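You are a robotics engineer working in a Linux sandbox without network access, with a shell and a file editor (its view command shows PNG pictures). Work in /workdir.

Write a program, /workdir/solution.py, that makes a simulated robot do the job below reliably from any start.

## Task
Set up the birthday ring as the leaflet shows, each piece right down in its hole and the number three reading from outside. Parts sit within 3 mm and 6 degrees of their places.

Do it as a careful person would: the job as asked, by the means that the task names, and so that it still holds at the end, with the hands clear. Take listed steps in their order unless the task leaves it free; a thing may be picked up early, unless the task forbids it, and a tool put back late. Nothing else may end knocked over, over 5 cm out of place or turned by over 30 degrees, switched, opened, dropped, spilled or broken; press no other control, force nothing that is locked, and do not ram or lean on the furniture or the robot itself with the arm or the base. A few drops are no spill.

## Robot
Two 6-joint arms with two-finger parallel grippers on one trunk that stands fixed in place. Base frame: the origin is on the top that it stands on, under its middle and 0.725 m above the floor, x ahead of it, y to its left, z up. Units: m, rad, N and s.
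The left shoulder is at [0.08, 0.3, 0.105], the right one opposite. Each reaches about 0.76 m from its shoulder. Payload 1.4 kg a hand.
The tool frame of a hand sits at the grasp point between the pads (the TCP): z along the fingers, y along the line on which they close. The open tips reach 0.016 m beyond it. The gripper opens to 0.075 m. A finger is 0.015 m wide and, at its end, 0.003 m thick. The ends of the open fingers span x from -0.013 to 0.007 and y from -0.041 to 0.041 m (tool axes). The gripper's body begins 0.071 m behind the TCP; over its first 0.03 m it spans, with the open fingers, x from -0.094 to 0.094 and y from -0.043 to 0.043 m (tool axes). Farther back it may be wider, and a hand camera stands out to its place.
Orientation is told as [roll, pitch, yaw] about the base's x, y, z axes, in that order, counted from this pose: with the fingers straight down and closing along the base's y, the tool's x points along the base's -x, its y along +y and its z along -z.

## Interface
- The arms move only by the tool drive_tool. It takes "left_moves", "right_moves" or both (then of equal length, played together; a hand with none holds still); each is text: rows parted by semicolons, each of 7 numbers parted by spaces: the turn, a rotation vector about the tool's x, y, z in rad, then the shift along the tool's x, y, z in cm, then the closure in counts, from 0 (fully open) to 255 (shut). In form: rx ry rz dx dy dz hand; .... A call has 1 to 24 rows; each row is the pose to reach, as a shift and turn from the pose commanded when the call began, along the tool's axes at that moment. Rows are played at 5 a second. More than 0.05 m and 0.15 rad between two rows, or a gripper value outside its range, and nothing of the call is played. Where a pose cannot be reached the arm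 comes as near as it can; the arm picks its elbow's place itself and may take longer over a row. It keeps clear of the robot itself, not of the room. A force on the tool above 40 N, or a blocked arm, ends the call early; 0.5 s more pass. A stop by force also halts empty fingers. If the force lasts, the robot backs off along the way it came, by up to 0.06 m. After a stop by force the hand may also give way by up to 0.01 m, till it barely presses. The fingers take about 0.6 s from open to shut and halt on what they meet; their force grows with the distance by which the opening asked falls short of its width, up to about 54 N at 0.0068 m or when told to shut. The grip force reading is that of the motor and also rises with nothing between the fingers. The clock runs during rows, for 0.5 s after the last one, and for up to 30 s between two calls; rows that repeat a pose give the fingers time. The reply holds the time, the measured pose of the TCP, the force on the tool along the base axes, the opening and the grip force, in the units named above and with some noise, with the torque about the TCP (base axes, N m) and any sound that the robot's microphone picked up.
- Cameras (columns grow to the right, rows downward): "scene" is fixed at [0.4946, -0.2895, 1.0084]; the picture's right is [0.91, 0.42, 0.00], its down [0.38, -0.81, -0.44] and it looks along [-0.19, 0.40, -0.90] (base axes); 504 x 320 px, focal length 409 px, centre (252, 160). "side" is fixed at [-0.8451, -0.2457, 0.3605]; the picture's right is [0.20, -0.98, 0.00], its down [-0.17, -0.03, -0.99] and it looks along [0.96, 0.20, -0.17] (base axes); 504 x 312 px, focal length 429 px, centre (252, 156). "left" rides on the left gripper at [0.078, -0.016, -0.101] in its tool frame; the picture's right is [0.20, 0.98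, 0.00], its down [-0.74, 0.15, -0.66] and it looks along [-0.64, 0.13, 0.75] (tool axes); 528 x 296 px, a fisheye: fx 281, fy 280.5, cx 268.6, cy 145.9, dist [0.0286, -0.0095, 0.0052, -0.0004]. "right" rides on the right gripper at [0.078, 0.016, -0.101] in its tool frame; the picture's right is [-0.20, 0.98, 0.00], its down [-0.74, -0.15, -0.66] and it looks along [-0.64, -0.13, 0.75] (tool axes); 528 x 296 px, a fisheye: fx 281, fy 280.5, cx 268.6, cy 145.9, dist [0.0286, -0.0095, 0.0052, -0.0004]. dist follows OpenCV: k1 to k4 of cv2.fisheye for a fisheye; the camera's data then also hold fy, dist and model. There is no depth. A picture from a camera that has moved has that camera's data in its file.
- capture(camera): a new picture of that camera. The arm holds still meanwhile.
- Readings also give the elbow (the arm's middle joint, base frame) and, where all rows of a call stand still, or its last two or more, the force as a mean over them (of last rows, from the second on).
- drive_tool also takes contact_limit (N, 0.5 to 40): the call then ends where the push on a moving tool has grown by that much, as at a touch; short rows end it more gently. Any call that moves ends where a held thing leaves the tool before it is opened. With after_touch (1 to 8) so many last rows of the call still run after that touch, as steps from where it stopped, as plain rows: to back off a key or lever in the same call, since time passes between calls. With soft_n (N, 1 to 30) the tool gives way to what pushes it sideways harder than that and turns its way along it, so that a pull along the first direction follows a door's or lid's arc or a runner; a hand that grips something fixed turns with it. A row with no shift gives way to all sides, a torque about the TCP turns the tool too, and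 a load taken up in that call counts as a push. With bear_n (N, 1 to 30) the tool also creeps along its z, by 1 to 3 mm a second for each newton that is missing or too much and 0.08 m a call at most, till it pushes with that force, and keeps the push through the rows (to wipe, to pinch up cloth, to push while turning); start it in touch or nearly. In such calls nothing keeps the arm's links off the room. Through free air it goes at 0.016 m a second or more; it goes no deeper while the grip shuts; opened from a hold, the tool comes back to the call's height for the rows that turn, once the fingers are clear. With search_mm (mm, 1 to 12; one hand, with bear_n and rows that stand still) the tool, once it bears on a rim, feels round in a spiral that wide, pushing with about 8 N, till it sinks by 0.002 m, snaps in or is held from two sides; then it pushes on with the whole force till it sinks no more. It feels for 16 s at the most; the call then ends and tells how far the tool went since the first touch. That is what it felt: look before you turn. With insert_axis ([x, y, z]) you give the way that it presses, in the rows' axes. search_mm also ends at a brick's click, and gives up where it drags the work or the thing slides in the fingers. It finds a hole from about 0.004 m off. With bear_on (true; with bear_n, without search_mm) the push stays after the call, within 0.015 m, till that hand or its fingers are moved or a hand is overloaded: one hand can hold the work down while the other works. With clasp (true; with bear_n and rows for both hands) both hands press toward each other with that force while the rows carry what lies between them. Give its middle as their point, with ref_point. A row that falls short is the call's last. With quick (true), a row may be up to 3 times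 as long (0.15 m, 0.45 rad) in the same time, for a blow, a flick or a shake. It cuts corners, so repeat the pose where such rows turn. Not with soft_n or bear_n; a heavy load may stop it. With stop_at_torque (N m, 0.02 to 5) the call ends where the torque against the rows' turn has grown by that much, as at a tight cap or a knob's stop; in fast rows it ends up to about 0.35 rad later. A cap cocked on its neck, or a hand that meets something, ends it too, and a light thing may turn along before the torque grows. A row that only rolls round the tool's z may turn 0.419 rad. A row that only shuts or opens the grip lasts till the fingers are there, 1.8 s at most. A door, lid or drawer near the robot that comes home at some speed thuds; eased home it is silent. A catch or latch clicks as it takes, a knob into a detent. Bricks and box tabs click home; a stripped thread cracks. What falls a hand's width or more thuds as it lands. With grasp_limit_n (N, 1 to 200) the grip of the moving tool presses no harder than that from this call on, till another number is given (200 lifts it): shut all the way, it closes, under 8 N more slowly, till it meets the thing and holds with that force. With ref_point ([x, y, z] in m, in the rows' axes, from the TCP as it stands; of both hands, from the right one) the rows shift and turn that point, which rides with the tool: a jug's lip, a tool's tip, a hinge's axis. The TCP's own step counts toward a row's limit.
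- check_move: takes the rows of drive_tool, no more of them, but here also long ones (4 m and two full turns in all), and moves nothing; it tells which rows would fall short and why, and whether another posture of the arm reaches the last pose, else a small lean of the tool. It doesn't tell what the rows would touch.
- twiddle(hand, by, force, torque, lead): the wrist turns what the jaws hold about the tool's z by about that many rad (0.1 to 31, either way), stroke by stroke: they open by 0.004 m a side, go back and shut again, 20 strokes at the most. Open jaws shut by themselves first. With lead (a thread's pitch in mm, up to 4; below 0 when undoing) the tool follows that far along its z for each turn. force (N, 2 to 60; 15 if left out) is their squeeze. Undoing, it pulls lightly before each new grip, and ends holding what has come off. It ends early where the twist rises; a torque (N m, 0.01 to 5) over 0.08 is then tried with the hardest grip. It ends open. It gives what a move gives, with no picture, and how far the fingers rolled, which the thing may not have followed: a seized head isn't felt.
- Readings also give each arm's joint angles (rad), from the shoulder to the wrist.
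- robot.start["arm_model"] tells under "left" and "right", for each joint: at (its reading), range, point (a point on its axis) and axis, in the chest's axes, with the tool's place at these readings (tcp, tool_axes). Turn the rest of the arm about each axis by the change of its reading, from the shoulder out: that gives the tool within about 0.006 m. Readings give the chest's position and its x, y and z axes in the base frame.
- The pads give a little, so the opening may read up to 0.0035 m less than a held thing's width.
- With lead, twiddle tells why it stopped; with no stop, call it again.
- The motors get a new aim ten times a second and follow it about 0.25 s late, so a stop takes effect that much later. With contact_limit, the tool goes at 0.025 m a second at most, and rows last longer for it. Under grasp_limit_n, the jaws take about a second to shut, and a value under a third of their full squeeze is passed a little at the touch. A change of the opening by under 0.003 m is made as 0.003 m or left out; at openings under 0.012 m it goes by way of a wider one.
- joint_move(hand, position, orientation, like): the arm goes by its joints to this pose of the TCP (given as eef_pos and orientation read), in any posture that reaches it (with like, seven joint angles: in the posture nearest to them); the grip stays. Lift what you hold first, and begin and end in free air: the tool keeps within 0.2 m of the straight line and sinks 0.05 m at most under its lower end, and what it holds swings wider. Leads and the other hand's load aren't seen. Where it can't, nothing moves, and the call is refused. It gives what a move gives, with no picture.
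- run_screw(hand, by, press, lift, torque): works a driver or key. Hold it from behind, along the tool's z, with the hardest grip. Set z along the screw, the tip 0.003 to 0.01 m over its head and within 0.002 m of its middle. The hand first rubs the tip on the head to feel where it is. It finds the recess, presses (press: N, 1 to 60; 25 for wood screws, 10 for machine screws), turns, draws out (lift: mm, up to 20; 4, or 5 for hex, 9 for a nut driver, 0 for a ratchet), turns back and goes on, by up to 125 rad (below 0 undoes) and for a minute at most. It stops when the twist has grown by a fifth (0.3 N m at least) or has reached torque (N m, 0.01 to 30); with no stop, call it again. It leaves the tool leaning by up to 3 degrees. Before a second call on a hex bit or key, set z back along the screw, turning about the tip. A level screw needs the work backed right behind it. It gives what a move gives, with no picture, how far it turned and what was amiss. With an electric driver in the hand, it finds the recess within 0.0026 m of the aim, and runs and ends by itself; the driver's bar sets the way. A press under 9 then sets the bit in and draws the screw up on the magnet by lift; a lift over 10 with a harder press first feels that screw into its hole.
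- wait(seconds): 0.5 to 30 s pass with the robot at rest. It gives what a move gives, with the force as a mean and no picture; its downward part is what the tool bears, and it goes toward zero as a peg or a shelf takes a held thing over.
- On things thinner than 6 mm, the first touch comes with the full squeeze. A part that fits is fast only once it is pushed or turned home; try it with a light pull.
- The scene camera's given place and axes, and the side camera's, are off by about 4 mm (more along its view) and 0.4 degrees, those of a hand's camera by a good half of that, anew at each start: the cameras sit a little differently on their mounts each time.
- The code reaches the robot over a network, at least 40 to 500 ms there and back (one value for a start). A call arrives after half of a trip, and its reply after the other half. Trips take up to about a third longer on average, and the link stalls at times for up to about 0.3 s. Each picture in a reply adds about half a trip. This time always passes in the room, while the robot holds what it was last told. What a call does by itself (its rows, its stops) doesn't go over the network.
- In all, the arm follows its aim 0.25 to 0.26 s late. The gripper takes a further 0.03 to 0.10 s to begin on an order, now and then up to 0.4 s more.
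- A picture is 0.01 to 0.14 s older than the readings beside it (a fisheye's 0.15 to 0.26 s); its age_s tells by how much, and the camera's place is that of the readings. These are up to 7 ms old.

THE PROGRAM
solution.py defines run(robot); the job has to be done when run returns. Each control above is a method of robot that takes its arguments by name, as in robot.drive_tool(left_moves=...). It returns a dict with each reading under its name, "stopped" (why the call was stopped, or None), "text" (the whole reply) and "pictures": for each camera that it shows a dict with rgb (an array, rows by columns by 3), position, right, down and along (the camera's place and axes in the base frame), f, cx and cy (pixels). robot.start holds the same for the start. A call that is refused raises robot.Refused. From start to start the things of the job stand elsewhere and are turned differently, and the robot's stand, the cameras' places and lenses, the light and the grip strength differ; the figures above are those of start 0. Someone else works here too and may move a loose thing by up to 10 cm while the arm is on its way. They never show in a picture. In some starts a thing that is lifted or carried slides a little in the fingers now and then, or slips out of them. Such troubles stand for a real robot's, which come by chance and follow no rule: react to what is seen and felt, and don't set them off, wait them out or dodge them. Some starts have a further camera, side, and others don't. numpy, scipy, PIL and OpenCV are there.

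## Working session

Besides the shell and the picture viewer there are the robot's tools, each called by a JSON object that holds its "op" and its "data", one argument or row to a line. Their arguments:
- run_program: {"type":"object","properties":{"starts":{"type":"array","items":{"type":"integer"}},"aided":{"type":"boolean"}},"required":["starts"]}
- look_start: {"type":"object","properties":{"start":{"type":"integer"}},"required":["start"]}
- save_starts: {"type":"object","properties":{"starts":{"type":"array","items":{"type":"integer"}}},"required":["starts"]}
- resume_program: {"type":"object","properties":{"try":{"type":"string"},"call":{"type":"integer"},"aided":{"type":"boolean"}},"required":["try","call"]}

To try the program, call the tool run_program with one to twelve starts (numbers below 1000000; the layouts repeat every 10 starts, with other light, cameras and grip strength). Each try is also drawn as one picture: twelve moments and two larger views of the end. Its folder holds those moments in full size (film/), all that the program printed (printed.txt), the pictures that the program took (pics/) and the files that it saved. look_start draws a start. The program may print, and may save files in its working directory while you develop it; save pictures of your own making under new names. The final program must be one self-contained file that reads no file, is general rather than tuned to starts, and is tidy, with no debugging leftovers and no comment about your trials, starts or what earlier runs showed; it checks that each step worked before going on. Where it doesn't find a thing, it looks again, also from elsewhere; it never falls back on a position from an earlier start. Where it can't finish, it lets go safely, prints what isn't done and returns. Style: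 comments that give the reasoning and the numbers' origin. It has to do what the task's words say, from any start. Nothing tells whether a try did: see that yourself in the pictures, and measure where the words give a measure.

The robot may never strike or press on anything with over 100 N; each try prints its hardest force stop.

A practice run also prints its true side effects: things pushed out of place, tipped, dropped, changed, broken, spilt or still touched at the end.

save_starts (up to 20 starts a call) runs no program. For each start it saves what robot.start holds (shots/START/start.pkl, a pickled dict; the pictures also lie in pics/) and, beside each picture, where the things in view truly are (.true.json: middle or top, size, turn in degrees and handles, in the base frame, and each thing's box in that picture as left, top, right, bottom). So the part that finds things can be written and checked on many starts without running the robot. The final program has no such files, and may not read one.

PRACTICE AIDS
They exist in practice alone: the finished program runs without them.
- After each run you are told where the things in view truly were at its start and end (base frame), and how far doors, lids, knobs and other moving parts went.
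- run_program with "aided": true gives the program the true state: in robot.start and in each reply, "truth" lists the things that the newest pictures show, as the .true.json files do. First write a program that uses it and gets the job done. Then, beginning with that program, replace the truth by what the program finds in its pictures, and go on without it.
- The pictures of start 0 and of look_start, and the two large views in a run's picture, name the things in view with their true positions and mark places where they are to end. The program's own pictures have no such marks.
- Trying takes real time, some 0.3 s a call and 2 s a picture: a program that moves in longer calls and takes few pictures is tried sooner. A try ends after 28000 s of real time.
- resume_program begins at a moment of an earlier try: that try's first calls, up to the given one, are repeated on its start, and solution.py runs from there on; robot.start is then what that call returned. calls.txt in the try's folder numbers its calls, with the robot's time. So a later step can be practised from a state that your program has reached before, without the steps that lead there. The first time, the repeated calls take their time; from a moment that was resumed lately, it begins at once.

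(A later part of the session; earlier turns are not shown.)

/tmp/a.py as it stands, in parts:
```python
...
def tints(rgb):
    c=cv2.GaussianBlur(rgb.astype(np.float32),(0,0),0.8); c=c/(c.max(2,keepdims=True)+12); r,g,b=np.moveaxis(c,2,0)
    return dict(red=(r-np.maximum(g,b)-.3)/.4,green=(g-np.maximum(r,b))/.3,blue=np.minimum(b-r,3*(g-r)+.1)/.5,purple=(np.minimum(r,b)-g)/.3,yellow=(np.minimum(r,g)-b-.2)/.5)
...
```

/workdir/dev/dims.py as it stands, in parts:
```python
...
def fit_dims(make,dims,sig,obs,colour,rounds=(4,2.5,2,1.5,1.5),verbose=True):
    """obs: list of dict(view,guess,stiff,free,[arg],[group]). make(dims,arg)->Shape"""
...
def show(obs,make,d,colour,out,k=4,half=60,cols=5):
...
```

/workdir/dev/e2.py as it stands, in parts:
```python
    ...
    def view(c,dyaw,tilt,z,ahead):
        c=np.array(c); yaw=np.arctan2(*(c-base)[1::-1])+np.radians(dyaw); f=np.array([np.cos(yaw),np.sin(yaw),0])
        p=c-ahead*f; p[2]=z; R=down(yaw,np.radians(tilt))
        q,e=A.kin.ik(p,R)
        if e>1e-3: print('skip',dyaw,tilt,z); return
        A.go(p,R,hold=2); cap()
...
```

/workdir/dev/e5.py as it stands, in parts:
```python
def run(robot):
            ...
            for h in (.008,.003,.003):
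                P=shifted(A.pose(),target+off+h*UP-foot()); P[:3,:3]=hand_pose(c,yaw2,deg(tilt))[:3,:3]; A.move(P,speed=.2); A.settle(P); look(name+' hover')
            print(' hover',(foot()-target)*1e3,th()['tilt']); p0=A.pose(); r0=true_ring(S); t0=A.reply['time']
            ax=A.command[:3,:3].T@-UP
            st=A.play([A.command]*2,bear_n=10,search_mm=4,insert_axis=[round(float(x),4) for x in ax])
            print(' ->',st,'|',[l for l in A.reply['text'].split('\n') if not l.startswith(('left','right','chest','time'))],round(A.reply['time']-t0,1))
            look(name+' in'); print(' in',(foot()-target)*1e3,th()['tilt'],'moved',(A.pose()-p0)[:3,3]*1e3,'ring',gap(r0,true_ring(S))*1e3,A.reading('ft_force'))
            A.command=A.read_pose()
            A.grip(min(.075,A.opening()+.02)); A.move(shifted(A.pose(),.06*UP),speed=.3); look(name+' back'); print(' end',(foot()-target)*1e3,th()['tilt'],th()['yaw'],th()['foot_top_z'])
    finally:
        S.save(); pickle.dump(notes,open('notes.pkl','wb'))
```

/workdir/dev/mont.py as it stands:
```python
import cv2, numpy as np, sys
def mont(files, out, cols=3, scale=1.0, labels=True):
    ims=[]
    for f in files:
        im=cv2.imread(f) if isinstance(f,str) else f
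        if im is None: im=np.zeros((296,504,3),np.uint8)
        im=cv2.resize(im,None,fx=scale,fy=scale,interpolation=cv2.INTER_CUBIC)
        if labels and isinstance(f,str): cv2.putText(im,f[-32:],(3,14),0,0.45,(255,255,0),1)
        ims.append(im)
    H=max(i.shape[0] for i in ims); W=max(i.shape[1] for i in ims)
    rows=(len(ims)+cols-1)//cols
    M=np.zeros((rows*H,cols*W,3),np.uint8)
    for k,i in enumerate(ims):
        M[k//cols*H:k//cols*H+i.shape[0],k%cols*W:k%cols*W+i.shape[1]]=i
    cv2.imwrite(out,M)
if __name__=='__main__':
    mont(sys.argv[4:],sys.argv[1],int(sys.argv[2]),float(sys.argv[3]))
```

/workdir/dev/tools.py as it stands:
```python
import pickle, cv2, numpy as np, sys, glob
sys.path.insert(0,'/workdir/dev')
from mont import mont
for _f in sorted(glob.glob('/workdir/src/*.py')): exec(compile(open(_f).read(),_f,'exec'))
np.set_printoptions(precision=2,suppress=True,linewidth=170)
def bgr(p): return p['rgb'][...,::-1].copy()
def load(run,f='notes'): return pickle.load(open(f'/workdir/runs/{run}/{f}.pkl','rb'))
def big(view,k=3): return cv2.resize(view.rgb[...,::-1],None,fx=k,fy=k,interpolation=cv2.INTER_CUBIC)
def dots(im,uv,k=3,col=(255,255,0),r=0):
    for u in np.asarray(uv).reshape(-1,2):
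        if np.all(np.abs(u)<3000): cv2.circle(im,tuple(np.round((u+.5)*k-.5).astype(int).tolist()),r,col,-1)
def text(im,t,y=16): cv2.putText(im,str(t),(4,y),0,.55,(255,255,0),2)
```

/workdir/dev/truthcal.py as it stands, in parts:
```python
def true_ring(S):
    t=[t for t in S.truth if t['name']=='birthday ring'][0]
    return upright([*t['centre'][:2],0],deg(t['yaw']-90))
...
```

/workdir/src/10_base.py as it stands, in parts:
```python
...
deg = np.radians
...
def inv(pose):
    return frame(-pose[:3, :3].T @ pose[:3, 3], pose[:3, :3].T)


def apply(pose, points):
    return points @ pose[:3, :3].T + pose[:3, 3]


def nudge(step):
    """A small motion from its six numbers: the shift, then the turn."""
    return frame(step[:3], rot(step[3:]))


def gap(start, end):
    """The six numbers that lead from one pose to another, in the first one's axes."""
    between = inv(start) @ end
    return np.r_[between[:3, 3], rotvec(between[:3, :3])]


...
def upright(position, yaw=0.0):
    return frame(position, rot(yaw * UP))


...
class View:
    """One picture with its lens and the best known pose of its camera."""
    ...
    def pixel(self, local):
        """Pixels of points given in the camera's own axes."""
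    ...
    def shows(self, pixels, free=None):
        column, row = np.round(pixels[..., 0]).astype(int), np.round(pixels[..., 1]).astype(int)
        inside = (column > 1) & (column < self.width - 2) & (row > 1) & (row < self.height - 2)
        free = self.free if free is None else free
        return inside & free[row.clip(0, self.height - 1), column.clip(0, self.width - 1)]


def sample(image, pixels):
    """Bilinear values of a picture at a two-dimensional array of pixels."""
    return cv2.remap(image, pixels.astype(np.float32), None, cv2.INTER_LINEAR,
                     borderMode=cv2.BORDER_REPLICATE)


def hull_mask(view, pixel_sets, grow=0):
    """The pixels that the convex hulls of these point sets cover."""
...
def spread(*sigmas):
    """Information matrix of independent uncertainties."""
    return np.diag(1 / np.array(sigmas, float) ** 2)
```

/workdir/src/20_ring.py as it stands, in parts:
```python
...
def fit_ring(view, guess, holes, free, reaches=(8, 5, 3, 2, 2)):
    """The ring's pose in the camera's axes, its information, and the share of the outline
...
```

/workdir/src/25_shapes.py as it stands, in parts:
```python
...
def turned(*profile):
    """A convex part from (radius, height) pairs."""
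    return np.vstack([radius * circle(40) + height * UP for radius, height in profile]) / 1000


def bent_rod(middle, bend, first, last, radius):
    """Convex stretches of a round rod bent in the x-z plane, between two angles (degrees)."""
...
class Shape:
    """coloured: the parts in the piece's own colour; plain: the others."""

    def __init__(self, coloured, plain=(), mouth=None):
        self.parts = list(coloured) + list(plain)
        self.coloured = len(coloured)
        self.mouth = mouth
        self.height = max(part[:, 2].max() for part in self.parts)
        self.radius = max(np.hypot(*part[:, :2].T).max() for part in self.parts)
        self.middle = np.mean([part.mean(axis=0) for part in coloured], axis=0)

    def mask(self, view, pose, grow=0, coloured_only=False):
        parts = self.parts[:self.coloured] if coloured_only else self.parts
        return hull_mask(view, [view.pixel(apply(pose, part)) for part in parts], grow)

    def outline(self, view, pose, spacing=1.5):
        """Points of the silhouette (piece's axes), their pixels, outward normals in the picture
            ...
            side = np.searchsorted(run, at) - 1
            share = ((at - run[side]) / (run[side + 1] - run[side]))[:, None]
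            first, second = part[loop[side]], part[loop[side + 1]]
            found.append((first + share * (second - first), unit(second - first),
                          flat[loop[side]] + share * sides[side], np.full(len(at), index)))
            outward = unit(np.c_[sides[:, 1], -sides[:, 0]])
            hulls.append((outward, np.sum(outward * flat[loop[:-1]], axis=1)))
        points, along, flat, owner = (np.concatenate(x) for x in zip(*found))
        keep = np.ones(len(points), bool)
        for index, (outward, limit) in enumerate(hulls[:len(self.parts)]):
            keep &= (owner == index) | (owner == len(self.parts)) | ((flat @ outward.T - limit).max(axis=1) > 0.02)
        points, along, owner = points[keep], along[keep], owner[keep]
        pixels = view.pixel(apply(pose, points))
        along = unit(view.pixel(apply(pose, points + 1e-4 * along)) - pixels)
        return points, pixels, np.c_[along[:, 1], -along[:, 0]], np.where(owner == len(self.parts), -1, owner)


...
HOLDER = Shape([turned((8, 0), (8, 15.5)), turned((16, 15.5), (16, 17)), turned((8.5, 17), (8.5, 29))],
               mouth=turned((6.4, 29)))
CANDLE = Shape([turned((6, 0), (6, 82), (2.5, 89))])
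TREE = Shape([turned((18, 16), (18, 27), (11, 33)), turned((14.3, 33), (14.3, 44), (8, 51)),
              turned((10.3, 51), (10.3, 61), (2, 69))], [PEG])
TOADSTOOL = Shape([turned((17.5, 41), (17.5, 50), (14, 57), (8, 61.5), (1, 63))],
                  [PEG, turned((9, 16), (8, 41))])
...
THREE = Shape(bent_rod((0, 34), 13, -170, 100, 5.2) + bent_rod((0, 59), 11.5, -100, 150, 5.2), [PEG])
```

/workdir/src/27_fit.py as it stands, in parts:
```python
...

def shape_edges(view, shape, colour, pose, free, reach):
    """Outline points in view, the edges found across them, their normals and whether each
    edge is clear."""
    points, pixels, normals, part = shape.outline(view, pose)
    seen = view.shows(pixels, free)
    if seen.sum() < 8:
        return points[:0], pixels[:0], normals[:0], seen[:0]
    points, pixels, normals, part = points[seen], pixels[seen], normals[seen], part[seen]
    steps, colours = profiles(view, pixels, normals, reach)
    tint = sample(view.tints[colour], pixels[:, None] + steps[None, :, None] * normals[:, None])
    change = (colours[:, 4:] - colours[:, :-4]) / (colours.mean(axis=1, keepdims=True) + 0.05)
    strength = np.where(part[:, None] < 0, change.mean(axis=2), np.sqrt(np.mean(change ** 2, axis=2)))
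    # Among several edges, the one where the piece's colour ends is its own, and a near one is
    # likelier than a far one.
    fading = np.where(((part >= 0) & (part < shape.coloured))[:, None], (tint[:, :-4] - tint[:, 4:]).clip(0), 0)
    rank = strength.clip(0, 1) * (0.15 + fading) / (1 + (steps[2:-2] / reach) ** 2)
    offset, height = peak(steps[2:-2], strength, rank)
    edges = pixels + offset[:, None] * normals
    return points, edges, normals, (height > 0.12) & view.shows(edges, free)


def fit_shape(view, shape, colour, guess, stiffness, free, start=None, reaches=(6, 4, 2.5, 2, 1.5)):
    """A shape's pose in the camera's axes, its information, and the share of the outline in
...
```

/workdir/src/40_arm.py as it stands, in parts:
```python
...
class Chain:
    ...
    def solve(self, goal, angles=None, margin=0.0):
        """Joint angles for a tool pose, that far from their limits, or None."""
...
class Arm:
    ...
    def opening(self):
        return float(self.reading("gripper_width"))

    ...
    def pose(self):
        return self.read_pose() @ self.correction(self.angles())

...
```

View /workdir/v/a.png

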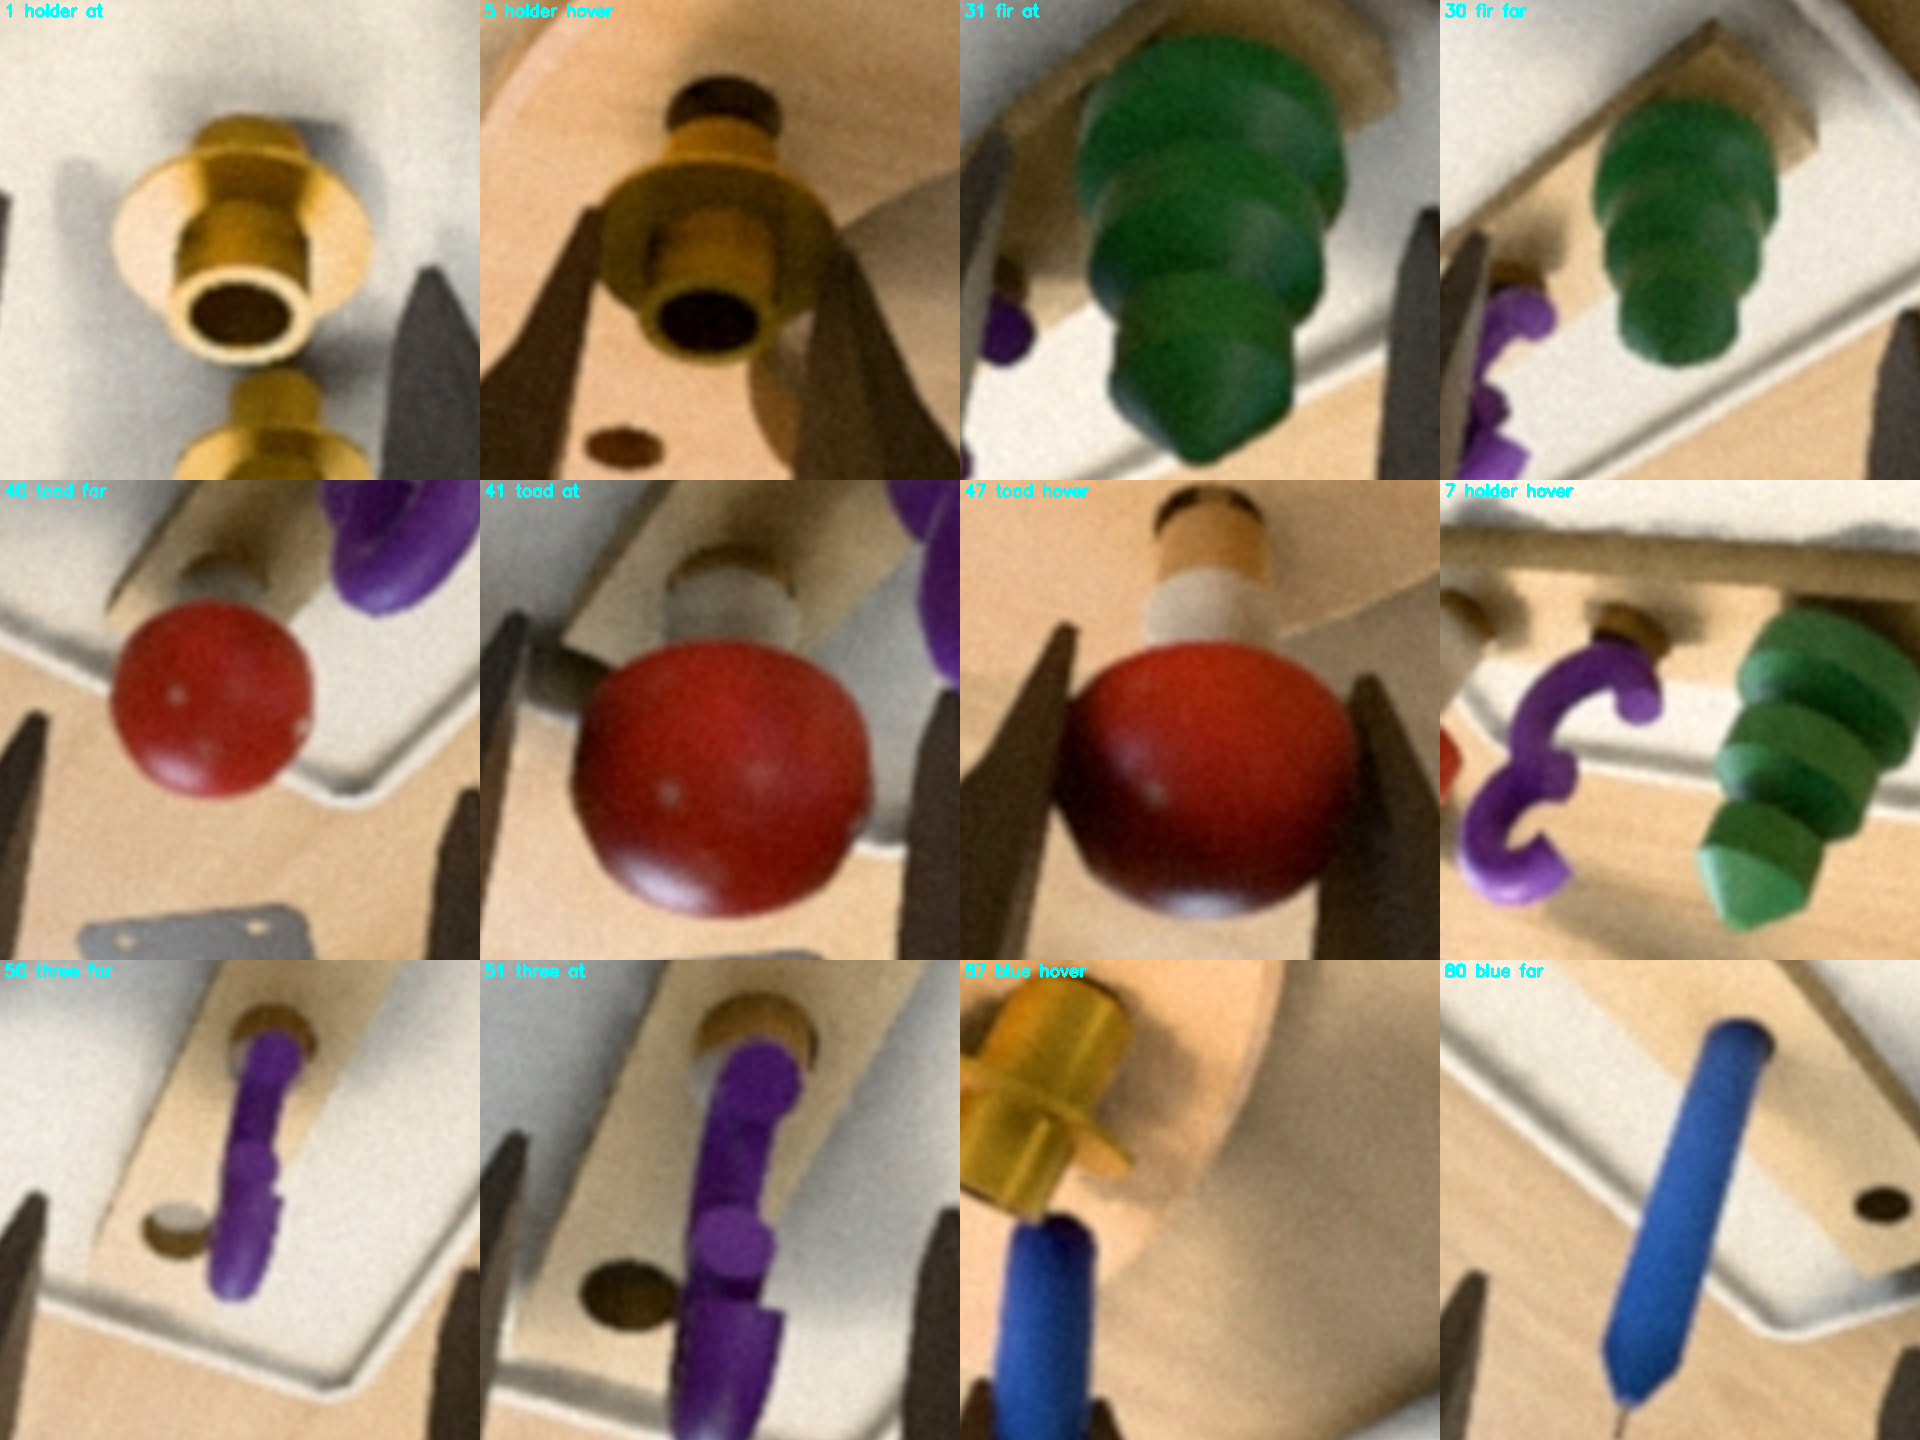

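```bash
cd /workdir && python3 - <<'E'
s=open('src/25_shapes.py').read()
s=s.replace('''    """coloured: the parts in the piece's own colour; plain: the others."""

    def __init__(self, coloured, plain=(), mouth=None):
        self.parts = list(coloured) + list(plain)
        self.coloured = len(coloured)
        self.mouth = mouth
''','''    """coloured: the parts in the piece's own colour; plain: the others; mouth: the rim of a dark
    opening; floor: the height below which it is hidden in a hole."""

    def __init__(self, coloured, plain=(), mouth=None, floor=-1.0):
        self.parts = list(coloured) + list(plain)
        self.coloured = len(coloured)
        self.mouth, self.floor = mouth, floor
        core = np.vstack([part.mean(axis=0) + share * (part - part.mean(axis=0))
                          for part in coloured for share in (0.85, 0.7, 0.35)])
        core = core[core[:, 2] > floor]
        self.core = core[np.linspace(0, len(core) - 1, 47).astype(int)]
''')
s=s.replace('''        self.middle = np.mean([part.mean(axis=0) for part in coloured], axis=0)
''','''
    def sunk(self, depth):
        return Shape(self.parts[:self.coloured], self.parts[self.coloured:], self.mouth, depth)
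''')
s=s.replace("keep = np.ones(len(points), bool)","keep = points[:, 2] > self.floor")
open('src/25_shapes.py','w').write(s)
s=open('src/27_fit.py').read()
s=s.replace('''def shape_edges(''','''def colour_cover(view, shape, colour, poses, free):
    """For each of many poses (camera axes), how much of the shape lies on its colour.
    What the hand hides counts as neither good nor bad."""
    pixels = view.pixel(shape.core @ poses[:, :3, :3].transpose(0, 2, 1) + poses[:, None, :3, 3])
    tint = np.pad(np.where(free, view.tints[colour], np.float32(0.25))[1:-1, 1:-1], 1)
    return sample(tint, pixels).mean(axis=1)


def grid(pose, *ranges):
    """Poses round a given one, shifted along the first two or three axes of the frame it is in."""
    steps = np.stack(np.meshgrid(*ranges), axis=-1).reshape(-1, len(ranges))
    poses = np.repeat(pose[None], len(steps), axis=0)
    poses[:, :len(ranges), 3] += steps
    return poses


def span(reach, step):
    count = int(round(reach / step))
    return step * np.arange(-count, count + 1)


def shape_edges(''')
open('src/27_fit.py','w').write(s)
E
cat > src/30_hand.py <<'E'


# ---------------------------------------------------------------- the hand's own shape

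# Sections of a finger, measured from the hand cameras' pictures (mm, tool axes): z, front and
# back x, and inner and outer face from half the opening.
FINGER = [(16, -7.3, 5, 0.3, 3.3), (-11, -31, 5, 1, 8), (-58.5, -76, 5, 5.2, 28)]


def fingers(opening):
    parts = []
    for side in (1, -1):
        sections = [np.array([[x, side * (500 * opening + y), z] for x in (front, back) for y in (inner, outer)])
                    for z, front, back, inner, outer in FINGER]
        parts += [np.vstack(pair) / 1000 for pair in zip(sections, sections[1:])]
    return Shape(parts)


def rail_mask(view, mount):
    """What the fingers' rail hides along the picture's lower edge."""
    rail = np.array([[x, y, z] for x in (-0.09, 0.0) for y in span(0.075, 0.015) for z in (-0.056, -0.1)])
    return hull_mask(view, [view.pixel(apply(inv(mount), rail))])


def hand_mask(view, mount, opening):
    return fingers(opening).mask(view, inv(mount), grow=3) | rail_mask(view, mount)
E
cat > /tmp/h.py <<'E'
exec(open('dev/tools.py').read()); exec(open('dev/dims.py').read()); exec(open('dev/truthcal.py').read())
KINDS=(('holder',HOLDER,'yellow',0),('fir',TREE,'green',.0135),('toad',TOADSTOOL,'red',.0135),('three',THREE,'purple',.0135),('red birthday',CANDLE,'red',.015),('blue birthday',CANDLE,'blue',.015),('yellow birthday',CANDLE,'yellow',.015))
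OBS={k[0].split()[-1]:[] for k in KINDS}
for run in ('006_start1','007_start1'):
  N=load(run)
  for i,(tag,pic,cam,mount,op,truth) in enumerate(N):
    if tag.endswith(('hover','gripped','lifted')): continue
    v=View(pic); v.pose=cam
    tool,_,_=fit_shape(v,fingers(op),'dark',inv(mount),spread(*[.002]*3,*[deg(.3)]*3),~rail_mask(v,mount)); mount=inv(tool)
    v.free=~hand_mask(v,mount,op)
    class S: pass
    S.truth=truth; cov=np.diag(np.r_[[.003]*3,[deg(.7)]*3]**2); ring=np.eye(4); good=False
    if any(t['name']=='birthday ring' for t in truth):
        ring=true_ring(S); pose,info,share=fit_ring(v,inv(cam)@ring,range(6),v.free)
        if share>.6:
            info0=spread(*[.004]*3,*[deg(.7)]*3); d=np.linalg.solve(info+info0,info@gap(inv(cam)@ring,pose)); cov=np.linalg.inv(info+info0)
            v.pose=ring@inv(inv(cam)@ring@nudge(d)); good=True
    for t in truth:
        for key,sh,col,fl in KINDS:
            if key not in t['name'] or t['tilt']>3: continue
            z=t['foot_top_z'][0]; held=tag.split()[0] in t['name'] and z>.01 and np.linalg.norm(np.array(t['centre'])-(cam@inv(mount))[:3,3])<.03
            if held and tag.endswith('in') and abs(z-.019)<.0015: z=.019; sz=.0002; st=deg(2); fl=-1
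            elif z==.005 and t['tilt']==0: sz=.0002; st=deg(.3); fl=fl or -1
            else: continue
            P=upright(np.r_[t['centre'][:2],z],deg(t['yaw'])); L=inv(v.pose)@P
            if np.linalg.norm(L[:3,3])>.3: continue
            shs=sh.sunk(fl)
            if v.shows(shs.outline(v,L)[1]).mean()<.5: continue
            G=inv(v.pose)@grid(P,span(.008,.001),span(.008,.001)); c=colour_cover(v,shs,col,G,v.free); L0=G[np.argmax(c)] if not held else L
            rel=inv(ring)@P; Ad=np.eye(6); Ad[:3,:3]=Ad[3:,3:]=rel[:3,:3].T; Ad[:3,3:]=-rel[:3,:3].T@np.cross(np.eye(3),rel[:3,3])
            C=(Ad@cov@Ad.T if good else cov)+np.diag(np.r_[.001,.001,sz,st,st,deg(2)]**2)
            stiff=np.linalg.inv(C); pose,info,share=fit_shape(v,shs,col,L,stiff,v.free,L0)
            OBS[key.split()[-1]].append(dict(view=v,guess=L,pose=pose,stiff=stiff,free=v.free,arg=fl,colour=col,tag=f'{run[:3]}.{i}{"R" if good else ""}{"H" if held else ""}',share=share,cover=c.max()))
for k,o in OBS.items(): print(k,len(o),[(x['tag'],round(x['share'],2),round(float(x['cover']),2)) for x in o])
pickle.dump(OBS,open('dev/OBS.pkl','wb'))
E
rm dev/V.pkl dev/all.pkl; time python3 /tmp/h.py | sed 's/np.float64//g'
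```

```text
holder 34 [('006.15', (0.72), 0.77), ('006.15', (0.67), 0.68), ('006.16', (0.57), 0.47), ('006.16', (0.59), 0.7), ('006.16', (0.76), 0.75), ('006.19', (0.81), 0.79), ('006.19', (0.85), 0.37), ('006.20', (0.76), 0.68), ('006.20', (0.69), 0.56), ('006.21', (0.48), 0.35), ('006.21', (0.69), 0.68), ('006.24', (0.77), 0.76), ('006.24', (0.45), 0.63), ('007.0', (0.71), 0.72), ('007.0', (0.62), 0.55), ('007.0', (0.35), 0.54), ('007.1', (0.62), 0.65), ('007.1', (0.83), 0.8), ('007.1', (0.25), 0.64), ('007.8RH', (0.55), 0.72), ('007.10', (0.76), 0.65), ('007.10', (0.34), 0.54), ('007.11', (0.84), 0.79), ('007.11', (0.84), 0.74), ('007.18RH', (0.47), 0.73), ('007.20', (0.33), 0.59), ('007.21', (0.88), 0.78), ('007.68R', (0.04), 0.66), ('007.69R', (0.78), 0.71), ('007.78R', (0.37), 0.97), ('007.79R', (0.77), 0.53), ('007.84R', (0.49), 0.71), ('007.88R', (0.54), 0.66), ('007.89R', (0.62), 0.71)]
fir 10 [('006.0R', (0.92), 0.99), ('006.1', (0.81), 1.0), ('006.4', (1.0), 0.8), ('006.6', (0.89), 0.95), ('007.4R', (0.85), 0.99), ('007.8R', (0.84), 0.99), ('007.9R', (0.86), 0.99), ('007.30R', (0.96), 1.0), ('007.31R', (0.9), 0.99), ('007.38RH', (0.92), 0.95)]
toad 10 [('006.1', (0.52), 0.9), ('006.4', (0.24), 0.91), ('006.5', (0.72), 0.87), ('006.6', (0.27), 0.8), ('006.9', (0.34), 0.91), ('006.10', (0.2), 0.92), ('006.11', (0.44), 0.98), ('007.40', (0.95), 0.99), ('007.41', (0.34), 0.99), ('007.48RH', (0.73), 0.97)]
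three 15 [('006.0R', (0.8), 0.98), ('006.1', (0.87), 0.69), ('006.4', (0.82), 1.0), ('006.5', (0.82), 0.98), ('006.6', (0.6), 0.73), ('006.11', (0.66), 0.9), ('006.14', (0.74), 0.69), ('007.4R', (0.79), 0.99), ('007.8R', (0.74), 0.99), ('007.9R', (0.79), 0.99), ('007.30R', (0.84), 0.67), ('007.34R', (0.8), 0.63), ('007.39R', (0.85), 0.84), ('007.40', (0.9), 0.99), ('007.41', (0.76), 1.0)]
birthday 27 [('006.15', (0.99), 1.0), ('006.15', (0.99), 0.73), ('006.16', (0.99), 1.0), ('006.16', (0.99), 0.44), ('006.19', (0.99), 0.99), ('006.19', (1.0), 0.93), ('006.20', (1.0), 0.93), ('006.24', (0.99), 0.92), ('007.0', (1.0), 1.0), ('007.1', (0.99), 0.68), ('007.10', (0.98), 1.0), ('007.10', (1.0), 1.0), ('007.11', (1.0), 0.98), ('007.11', (0.99), 0.71), ('007.20', (0.98), 0.87), ('007.20', (0.99), 1.0), ('007.21', (0.97), 0.75), ('007.21', (0.98), 1.0), ('007.44R', (0.96), 1.0), ('007.48R', (0.83), 1.0), ('007.60', (1.0), 1.0), ('007.60', (1.0), 0.97), ('007.61', (1.0), 1.0), ('007.70', (0.98), 1.0), ('007.70', (0.98), 0.87), ('007.71', (0.97), 1.0), ('007.71', (0.5), 0.98)]
real	0m5.979s
user	0m6.260s
sys	0m0.602s
```

```bash
cd /workdir && cat > /tmp/i.py <<'E'
exec(open('dev/tools.py').read()); exec(open('dev/dims.py').read())
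OBS=pickle.load(open('dev/OBS.pkl','rb'))
def holder(d,fl):
    rp,f0,f1,rf,rc,H,rm=d
    return Shape([turned((rp,0),(rp,f0)),turned((rf,f0),(rf,f1)),turned((rc,f1),(rc,H))],mouth=turned((rm,H)),floor=fl)
def tree(d,fl):
    r1,a1,b1,r2,a2,b2,r3,a3,b3,rt,H,q1,q2=d
    return Shape([turned((r1,a1),(r1,b1),(q1,a2)),turned((r2,a2),(r2,b2),(q2,a3)),turned((r3,a3),(r3,b3),(rt,H))],[PEG],floor=fl)
def toad(d,fl):
    r1,a1,b1,r2,z2,r3,z3,H,s0,s1,zs=d
    return Shape([turned((r1,a1),(r1,b1),(r2,z2),(r3,z3),(1,H))],[turned((8,0),(8,zs)),turned((s0,zs),(s1,a1))],floor=fl)
def three(d,fl):
    x1,z1,b1,a1,e1,x2,z2,b2,a2,e2,r=d
    return Shape(bent_rod((x1,z1),b1,a1,e1,r)+bent_rod((x2,z2),b2,a2,e2,r),[PEG],floor=fl)
def candle(d,fl):
    r,a,rt,H=d
    return Shape([turned((r,0),(r,a),(rt,H))],floor=fl)
jobs=dict(holder=(holder,[8,15.5,17,16,8.5,29,6.4],[1,2,2,.25,1,.3,1]),
fir=(tree,[18,16,27,14.3,33,44,10.3,51,61,2,69,11,8],[.25,2,2,1,2,2,1,2,2,1,.3,2,2]),
toad=(toad,[17.7,41,50,14,57,8,61.5,63,9,8,16],[.3,3,3,2,1,2,1,.3,1,1,2]),
three=(three,[0,34,13,-170,100,0,59,11.5,-100,150,5.2],[1,2,1,20,20,1,2,1,20,20,1]),
birthday=(candle,[6,82,2.5,89],[.25,2,1,2]))
for k in sys.argv[1:]:
    mk,d,s=jobs[k]; obs=[o for o in OBS[k] if o['cover']>.6]
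    d=fit_dims(mk,d,s,obs,None,rounds=(4,3,2.5,2,2,1.5,1.5,1.5))
    for o in obs:
        if 'R' in o['tag']: print(o['tag'],gap(o['guess'],o['pose'])*1e3,round(o['share'],2))
    show(obs[-15:],mk,d,None,f'v/d_{k}.png',4,48,5)
E
python3 /tmp/i.py holder fir toad three birthday
```

```text
4 [ 8.19 15.68 17.74 16.13  8.42 28.79  6.47] med 0.489 share 0.58
3 [ 8.2  15.7  17.79 16.12  8.43 28.68  6.43] med 0.278 share 0.69
2.5 [ 8.2  15.69 17.73 16.09  8.47 28.63  6.39] med 0.25 share 0.71
2 [ 8.19 15.7  17.69 16.08  8.52 28.62  6.36] med 0.217 share 0.73
2 [ 8.19 15.7  17.66 16.07  8.54 28.61  6.35] med 0.2 share 0.73
1.5 [ 8.18 15.7  17.64 16.07  8.55 28.62  6.34] med 0.188 share 0.74
1.5 [ 8.18 15.7  17.63 16.07  8.56 28.62  6.33] med 0.184 share 0.74
1.5 [ 8.18 15.7  17.63 16.07  8.56 28.62  6.33] med 0.181 share 0.74
sd [0.04 0.09 0.08 0.03 0.03 0.08 0.03]
007.8RH [ -0.31   1.3   -0.04  13.31 -10.43  -0.4 ] 0.57
007.18RH [-0.84  2.01  0.12 45.19  4.13 -2.7 ] 0.67
007.68R [-0.19 -0.65 -0.03  0.49  0.05 -0.47] 0.44
007.69R [ 0.2  -0.53  0.09  0.41  2.19 -0.81] 0.77
007.78R [ 0.42  0.33 -0.06  0.73  2.99 -0.79] 0.38
007.84R [ 0.23  0.11  0.   -0.07  1.28 -0.05] 0.55
007.88R [-0.39  0.93  0.01 -0.74  2.54  0.77] 0.65
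007.89R [-0.74  0.81 -0.05 -2.01  1.17  1.42] 0.6
4 [17.9  17.16 27.13 14.38 34.38 43.96 10.42 51.58 60.9   2.51 68.74 10.54  7.05] med 0.247 share 0.88
3 [17.91 17.44 27.   14.4  34.5  43.9  10.45 51.63 60.83  2.61 68.63 10.64  6.74] med 0.136 share 0.94
2.5 [17.91 17.52 26.96 14.41 34.62 43.87 10.46 51.68 60.8   2.62 68.61 10.49  6.65] med 0.121 share 0.95
2 [17.91 17.56 26.97 14.41 34.68 43.88 10.46 51.71 60.82  2.62 68.63 10.3   6.63] med 0.121 share 0.95
2 [17.91 17.58 26.96 14.41 34.71 43.88 10.46 51.72 60.82  2.62 68.63 10.62  6.66] med 0.117 share 0.95
1.5 [17.91 17.6  26.99 14.41 34.73 43.9  10.46 51.74 60.84  2.62 68.65 10.54  6.67] med 0.122 share 0.95
1.5 [17.9  17.6  26.99 14.41 34.74 43.89 10.46 51.74 60.83  2.62 68.65 10.44  6.66] med 0.121 share 0.95
1.5 [17.9  17.6  26.99 14.41 34.74 43.9  10.46 51.74 60.84  2.62 68.65 10.35  6.66] med 0.121 share 0.95
sd [0.04 0.23 0.23 0.04 0.32 0.2  0.03 0.24 0.18 0.13 0.18 0.94 0.3 ]
006.0R [-0.39  0.91 -0.36  0.73  0.15  1.28] 0.93
007.4R [-0.63  0.79 -0.38 -0.57  1.67  2.09] 0.94
007.8R [-0.22  1.09 -0.12 -3.11  0.29  0.61] 0.96
007.9R [-0.74  0.76 -0.21 -0.23  0.32  4.07] 0.9
007.30R [-0.8  -0.25  0.26 -0.04  0.49 -1.78] 0.95
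007.31R [-0.88 -0.33  0.91  1.5  -4.98  1.66] 0.96
007.38RH [ 0.02  1.52  0.23 18.25  2.78  6.56] 0.96
4 [17.59 41.21 50.46 14.39 56.98  8.53 61.36 63.06  8.98  7.88 15.28] med 0.467 share 0.47
3 [17.57 41.26 50.81 14.41 57.02  8.39 61.53 63.03  9.03  7.78 14.35] med 0.363 share 0.5
2.5 [17.54 41.27 50.99 14.41 57.05  8.16 61.7  62.95  9.    7.76 14.07] med 0.307 share 0.52
2 [17.51 41.2  51.04 14.35 57.09  8.09 61.73 62.9   9.01  7.77 13.9 ] med 0.295 share 0.52
2 [17.5  41.14 51.06 14.3  57.12  8.08 61.72 62.9   9.01  7.78 13.84] med 0.296 share 0.52
1.5 [17.5  41.11 51.06 14.25 57.16  8.06 61.72 62.89  9.02  7.79 13.81] med 0.274 share 0.52
1.5 [17.51 41.01 51.06 14.24 57.12  8.05 61.66 62.87  9.01  7.79 13.75] med 0.27 share 0.52
1.5 [17.5  40.98 51.1  14.22 57.12  8.02 61.67 62.87  9.    7.79 13.72] med 0.267 share 0.52
sd [0.09 0.32 0.32 0.19 0.25 0.25 0.25 0.19 0.08 0.12 0.48]
007.48RH [  1.07   0.57   0.03   0.79 -11.41  -1.35] 0.76
4 [  -0.15   33.78   12.97 -164.24  100.63   -0.37   58.24   11.23  -99.91  154.99    5.12] med 0.324 share 0.8
3 [  -0.39   33.63   13.   -161.71  100.44   -0.64   57.86   11.16  -99.78  156.56    5.11] med 0.223 share 0.9
2.5 [  -0.46   33.54   13.02 -160.82  100.2    -0.69   57.69   11.15  -99.65  156.95    5.11] med 0.194 share 0.91
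2 [  -0.51   33.56   13.03 -160.4    99.97   -0.71   57.66   11.14  -99.7   157.04    5.11] med 0.189 share 0.91
2 [  -0.54   33.59   13.03 -160.23   99.79   -0.73   57.66   11.14  -99.75  157.06    5.11] med 0.189 share 0.91
1.5 [  -0.58   33.64   13.02 -160.13   99.68   -0.77   57.7    11.13  -99.75  157.05    5.11] med 0.181 share 0.91
1.5 [  -0.59   33.67   13.02 -160.07   99.61   -0.78   57.73   11.13  -99.76  157.03    5.1 ] med 0.181 share 0.91
1.5 [  -0.58   33.67   13.02 -160.05   99.58   -0.77   57.73   11.13  -99.76  157.04    5.1 ] med 0.183 share 0.91
sd [0.11 0.17 0.04 0.43 0.47 0.16 0.16 0.04 0.31 0.25 0.02]
006.0R [-0.03  1.56  0.19  1.85  0.52  8.49] 0.96
007.4R [-0.58  1.28  0.   -0.59  1.29 12.12] 0.99
007.8R [-0.02  1.7   0.26 -2.96 -2.8  11.66] 0.9
007.9R [-0.55  1.46  0.09 -3.35  0.18 18.25] 0.96
007.30R [0.25 0.56 0.1  0.17 1.75 3.37] 0.97
007.34R [ 0.17  0.87 -0.17  2.77  3.13  0.49] 0.92
007.39R [ 0.39  0.9  -0.5  -1.49  4.26 24.78] 0.95
4 [ 6.2  83.81  2.48 91.18] med 0.104 share 0.97
3 [ 6.2  84.19  2.41 91.65] med 0.09 share 0.97
2.5 [ 6.2  84.23  2.4  91.67] med 0.085 share 0.98
2 [ 6.2  84.24  2.41 91.66] med 0.084 share 0.98
2 [ 6.2  84.23  2.41 91.64] med 0.085 share 0.98
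1.5 [ 6.21 84.23  2.42 91.65] med 0.086 share 0.98
1.5 [ 6.21 84.28  2.42 91.71] med 0.084 share 0.99
1.5 [ 6.21 84.27  2.42 91.7 ] med 0.084 share 0.99
sd [0.02 0.31 0.06 0.31]
007.44R [-1.1   0.63  1.11  2.83  3.02  5.66] 0.99
007.48R [-1.01  0.42  0.24  0.4  -0.46  0.93] 1.0
```

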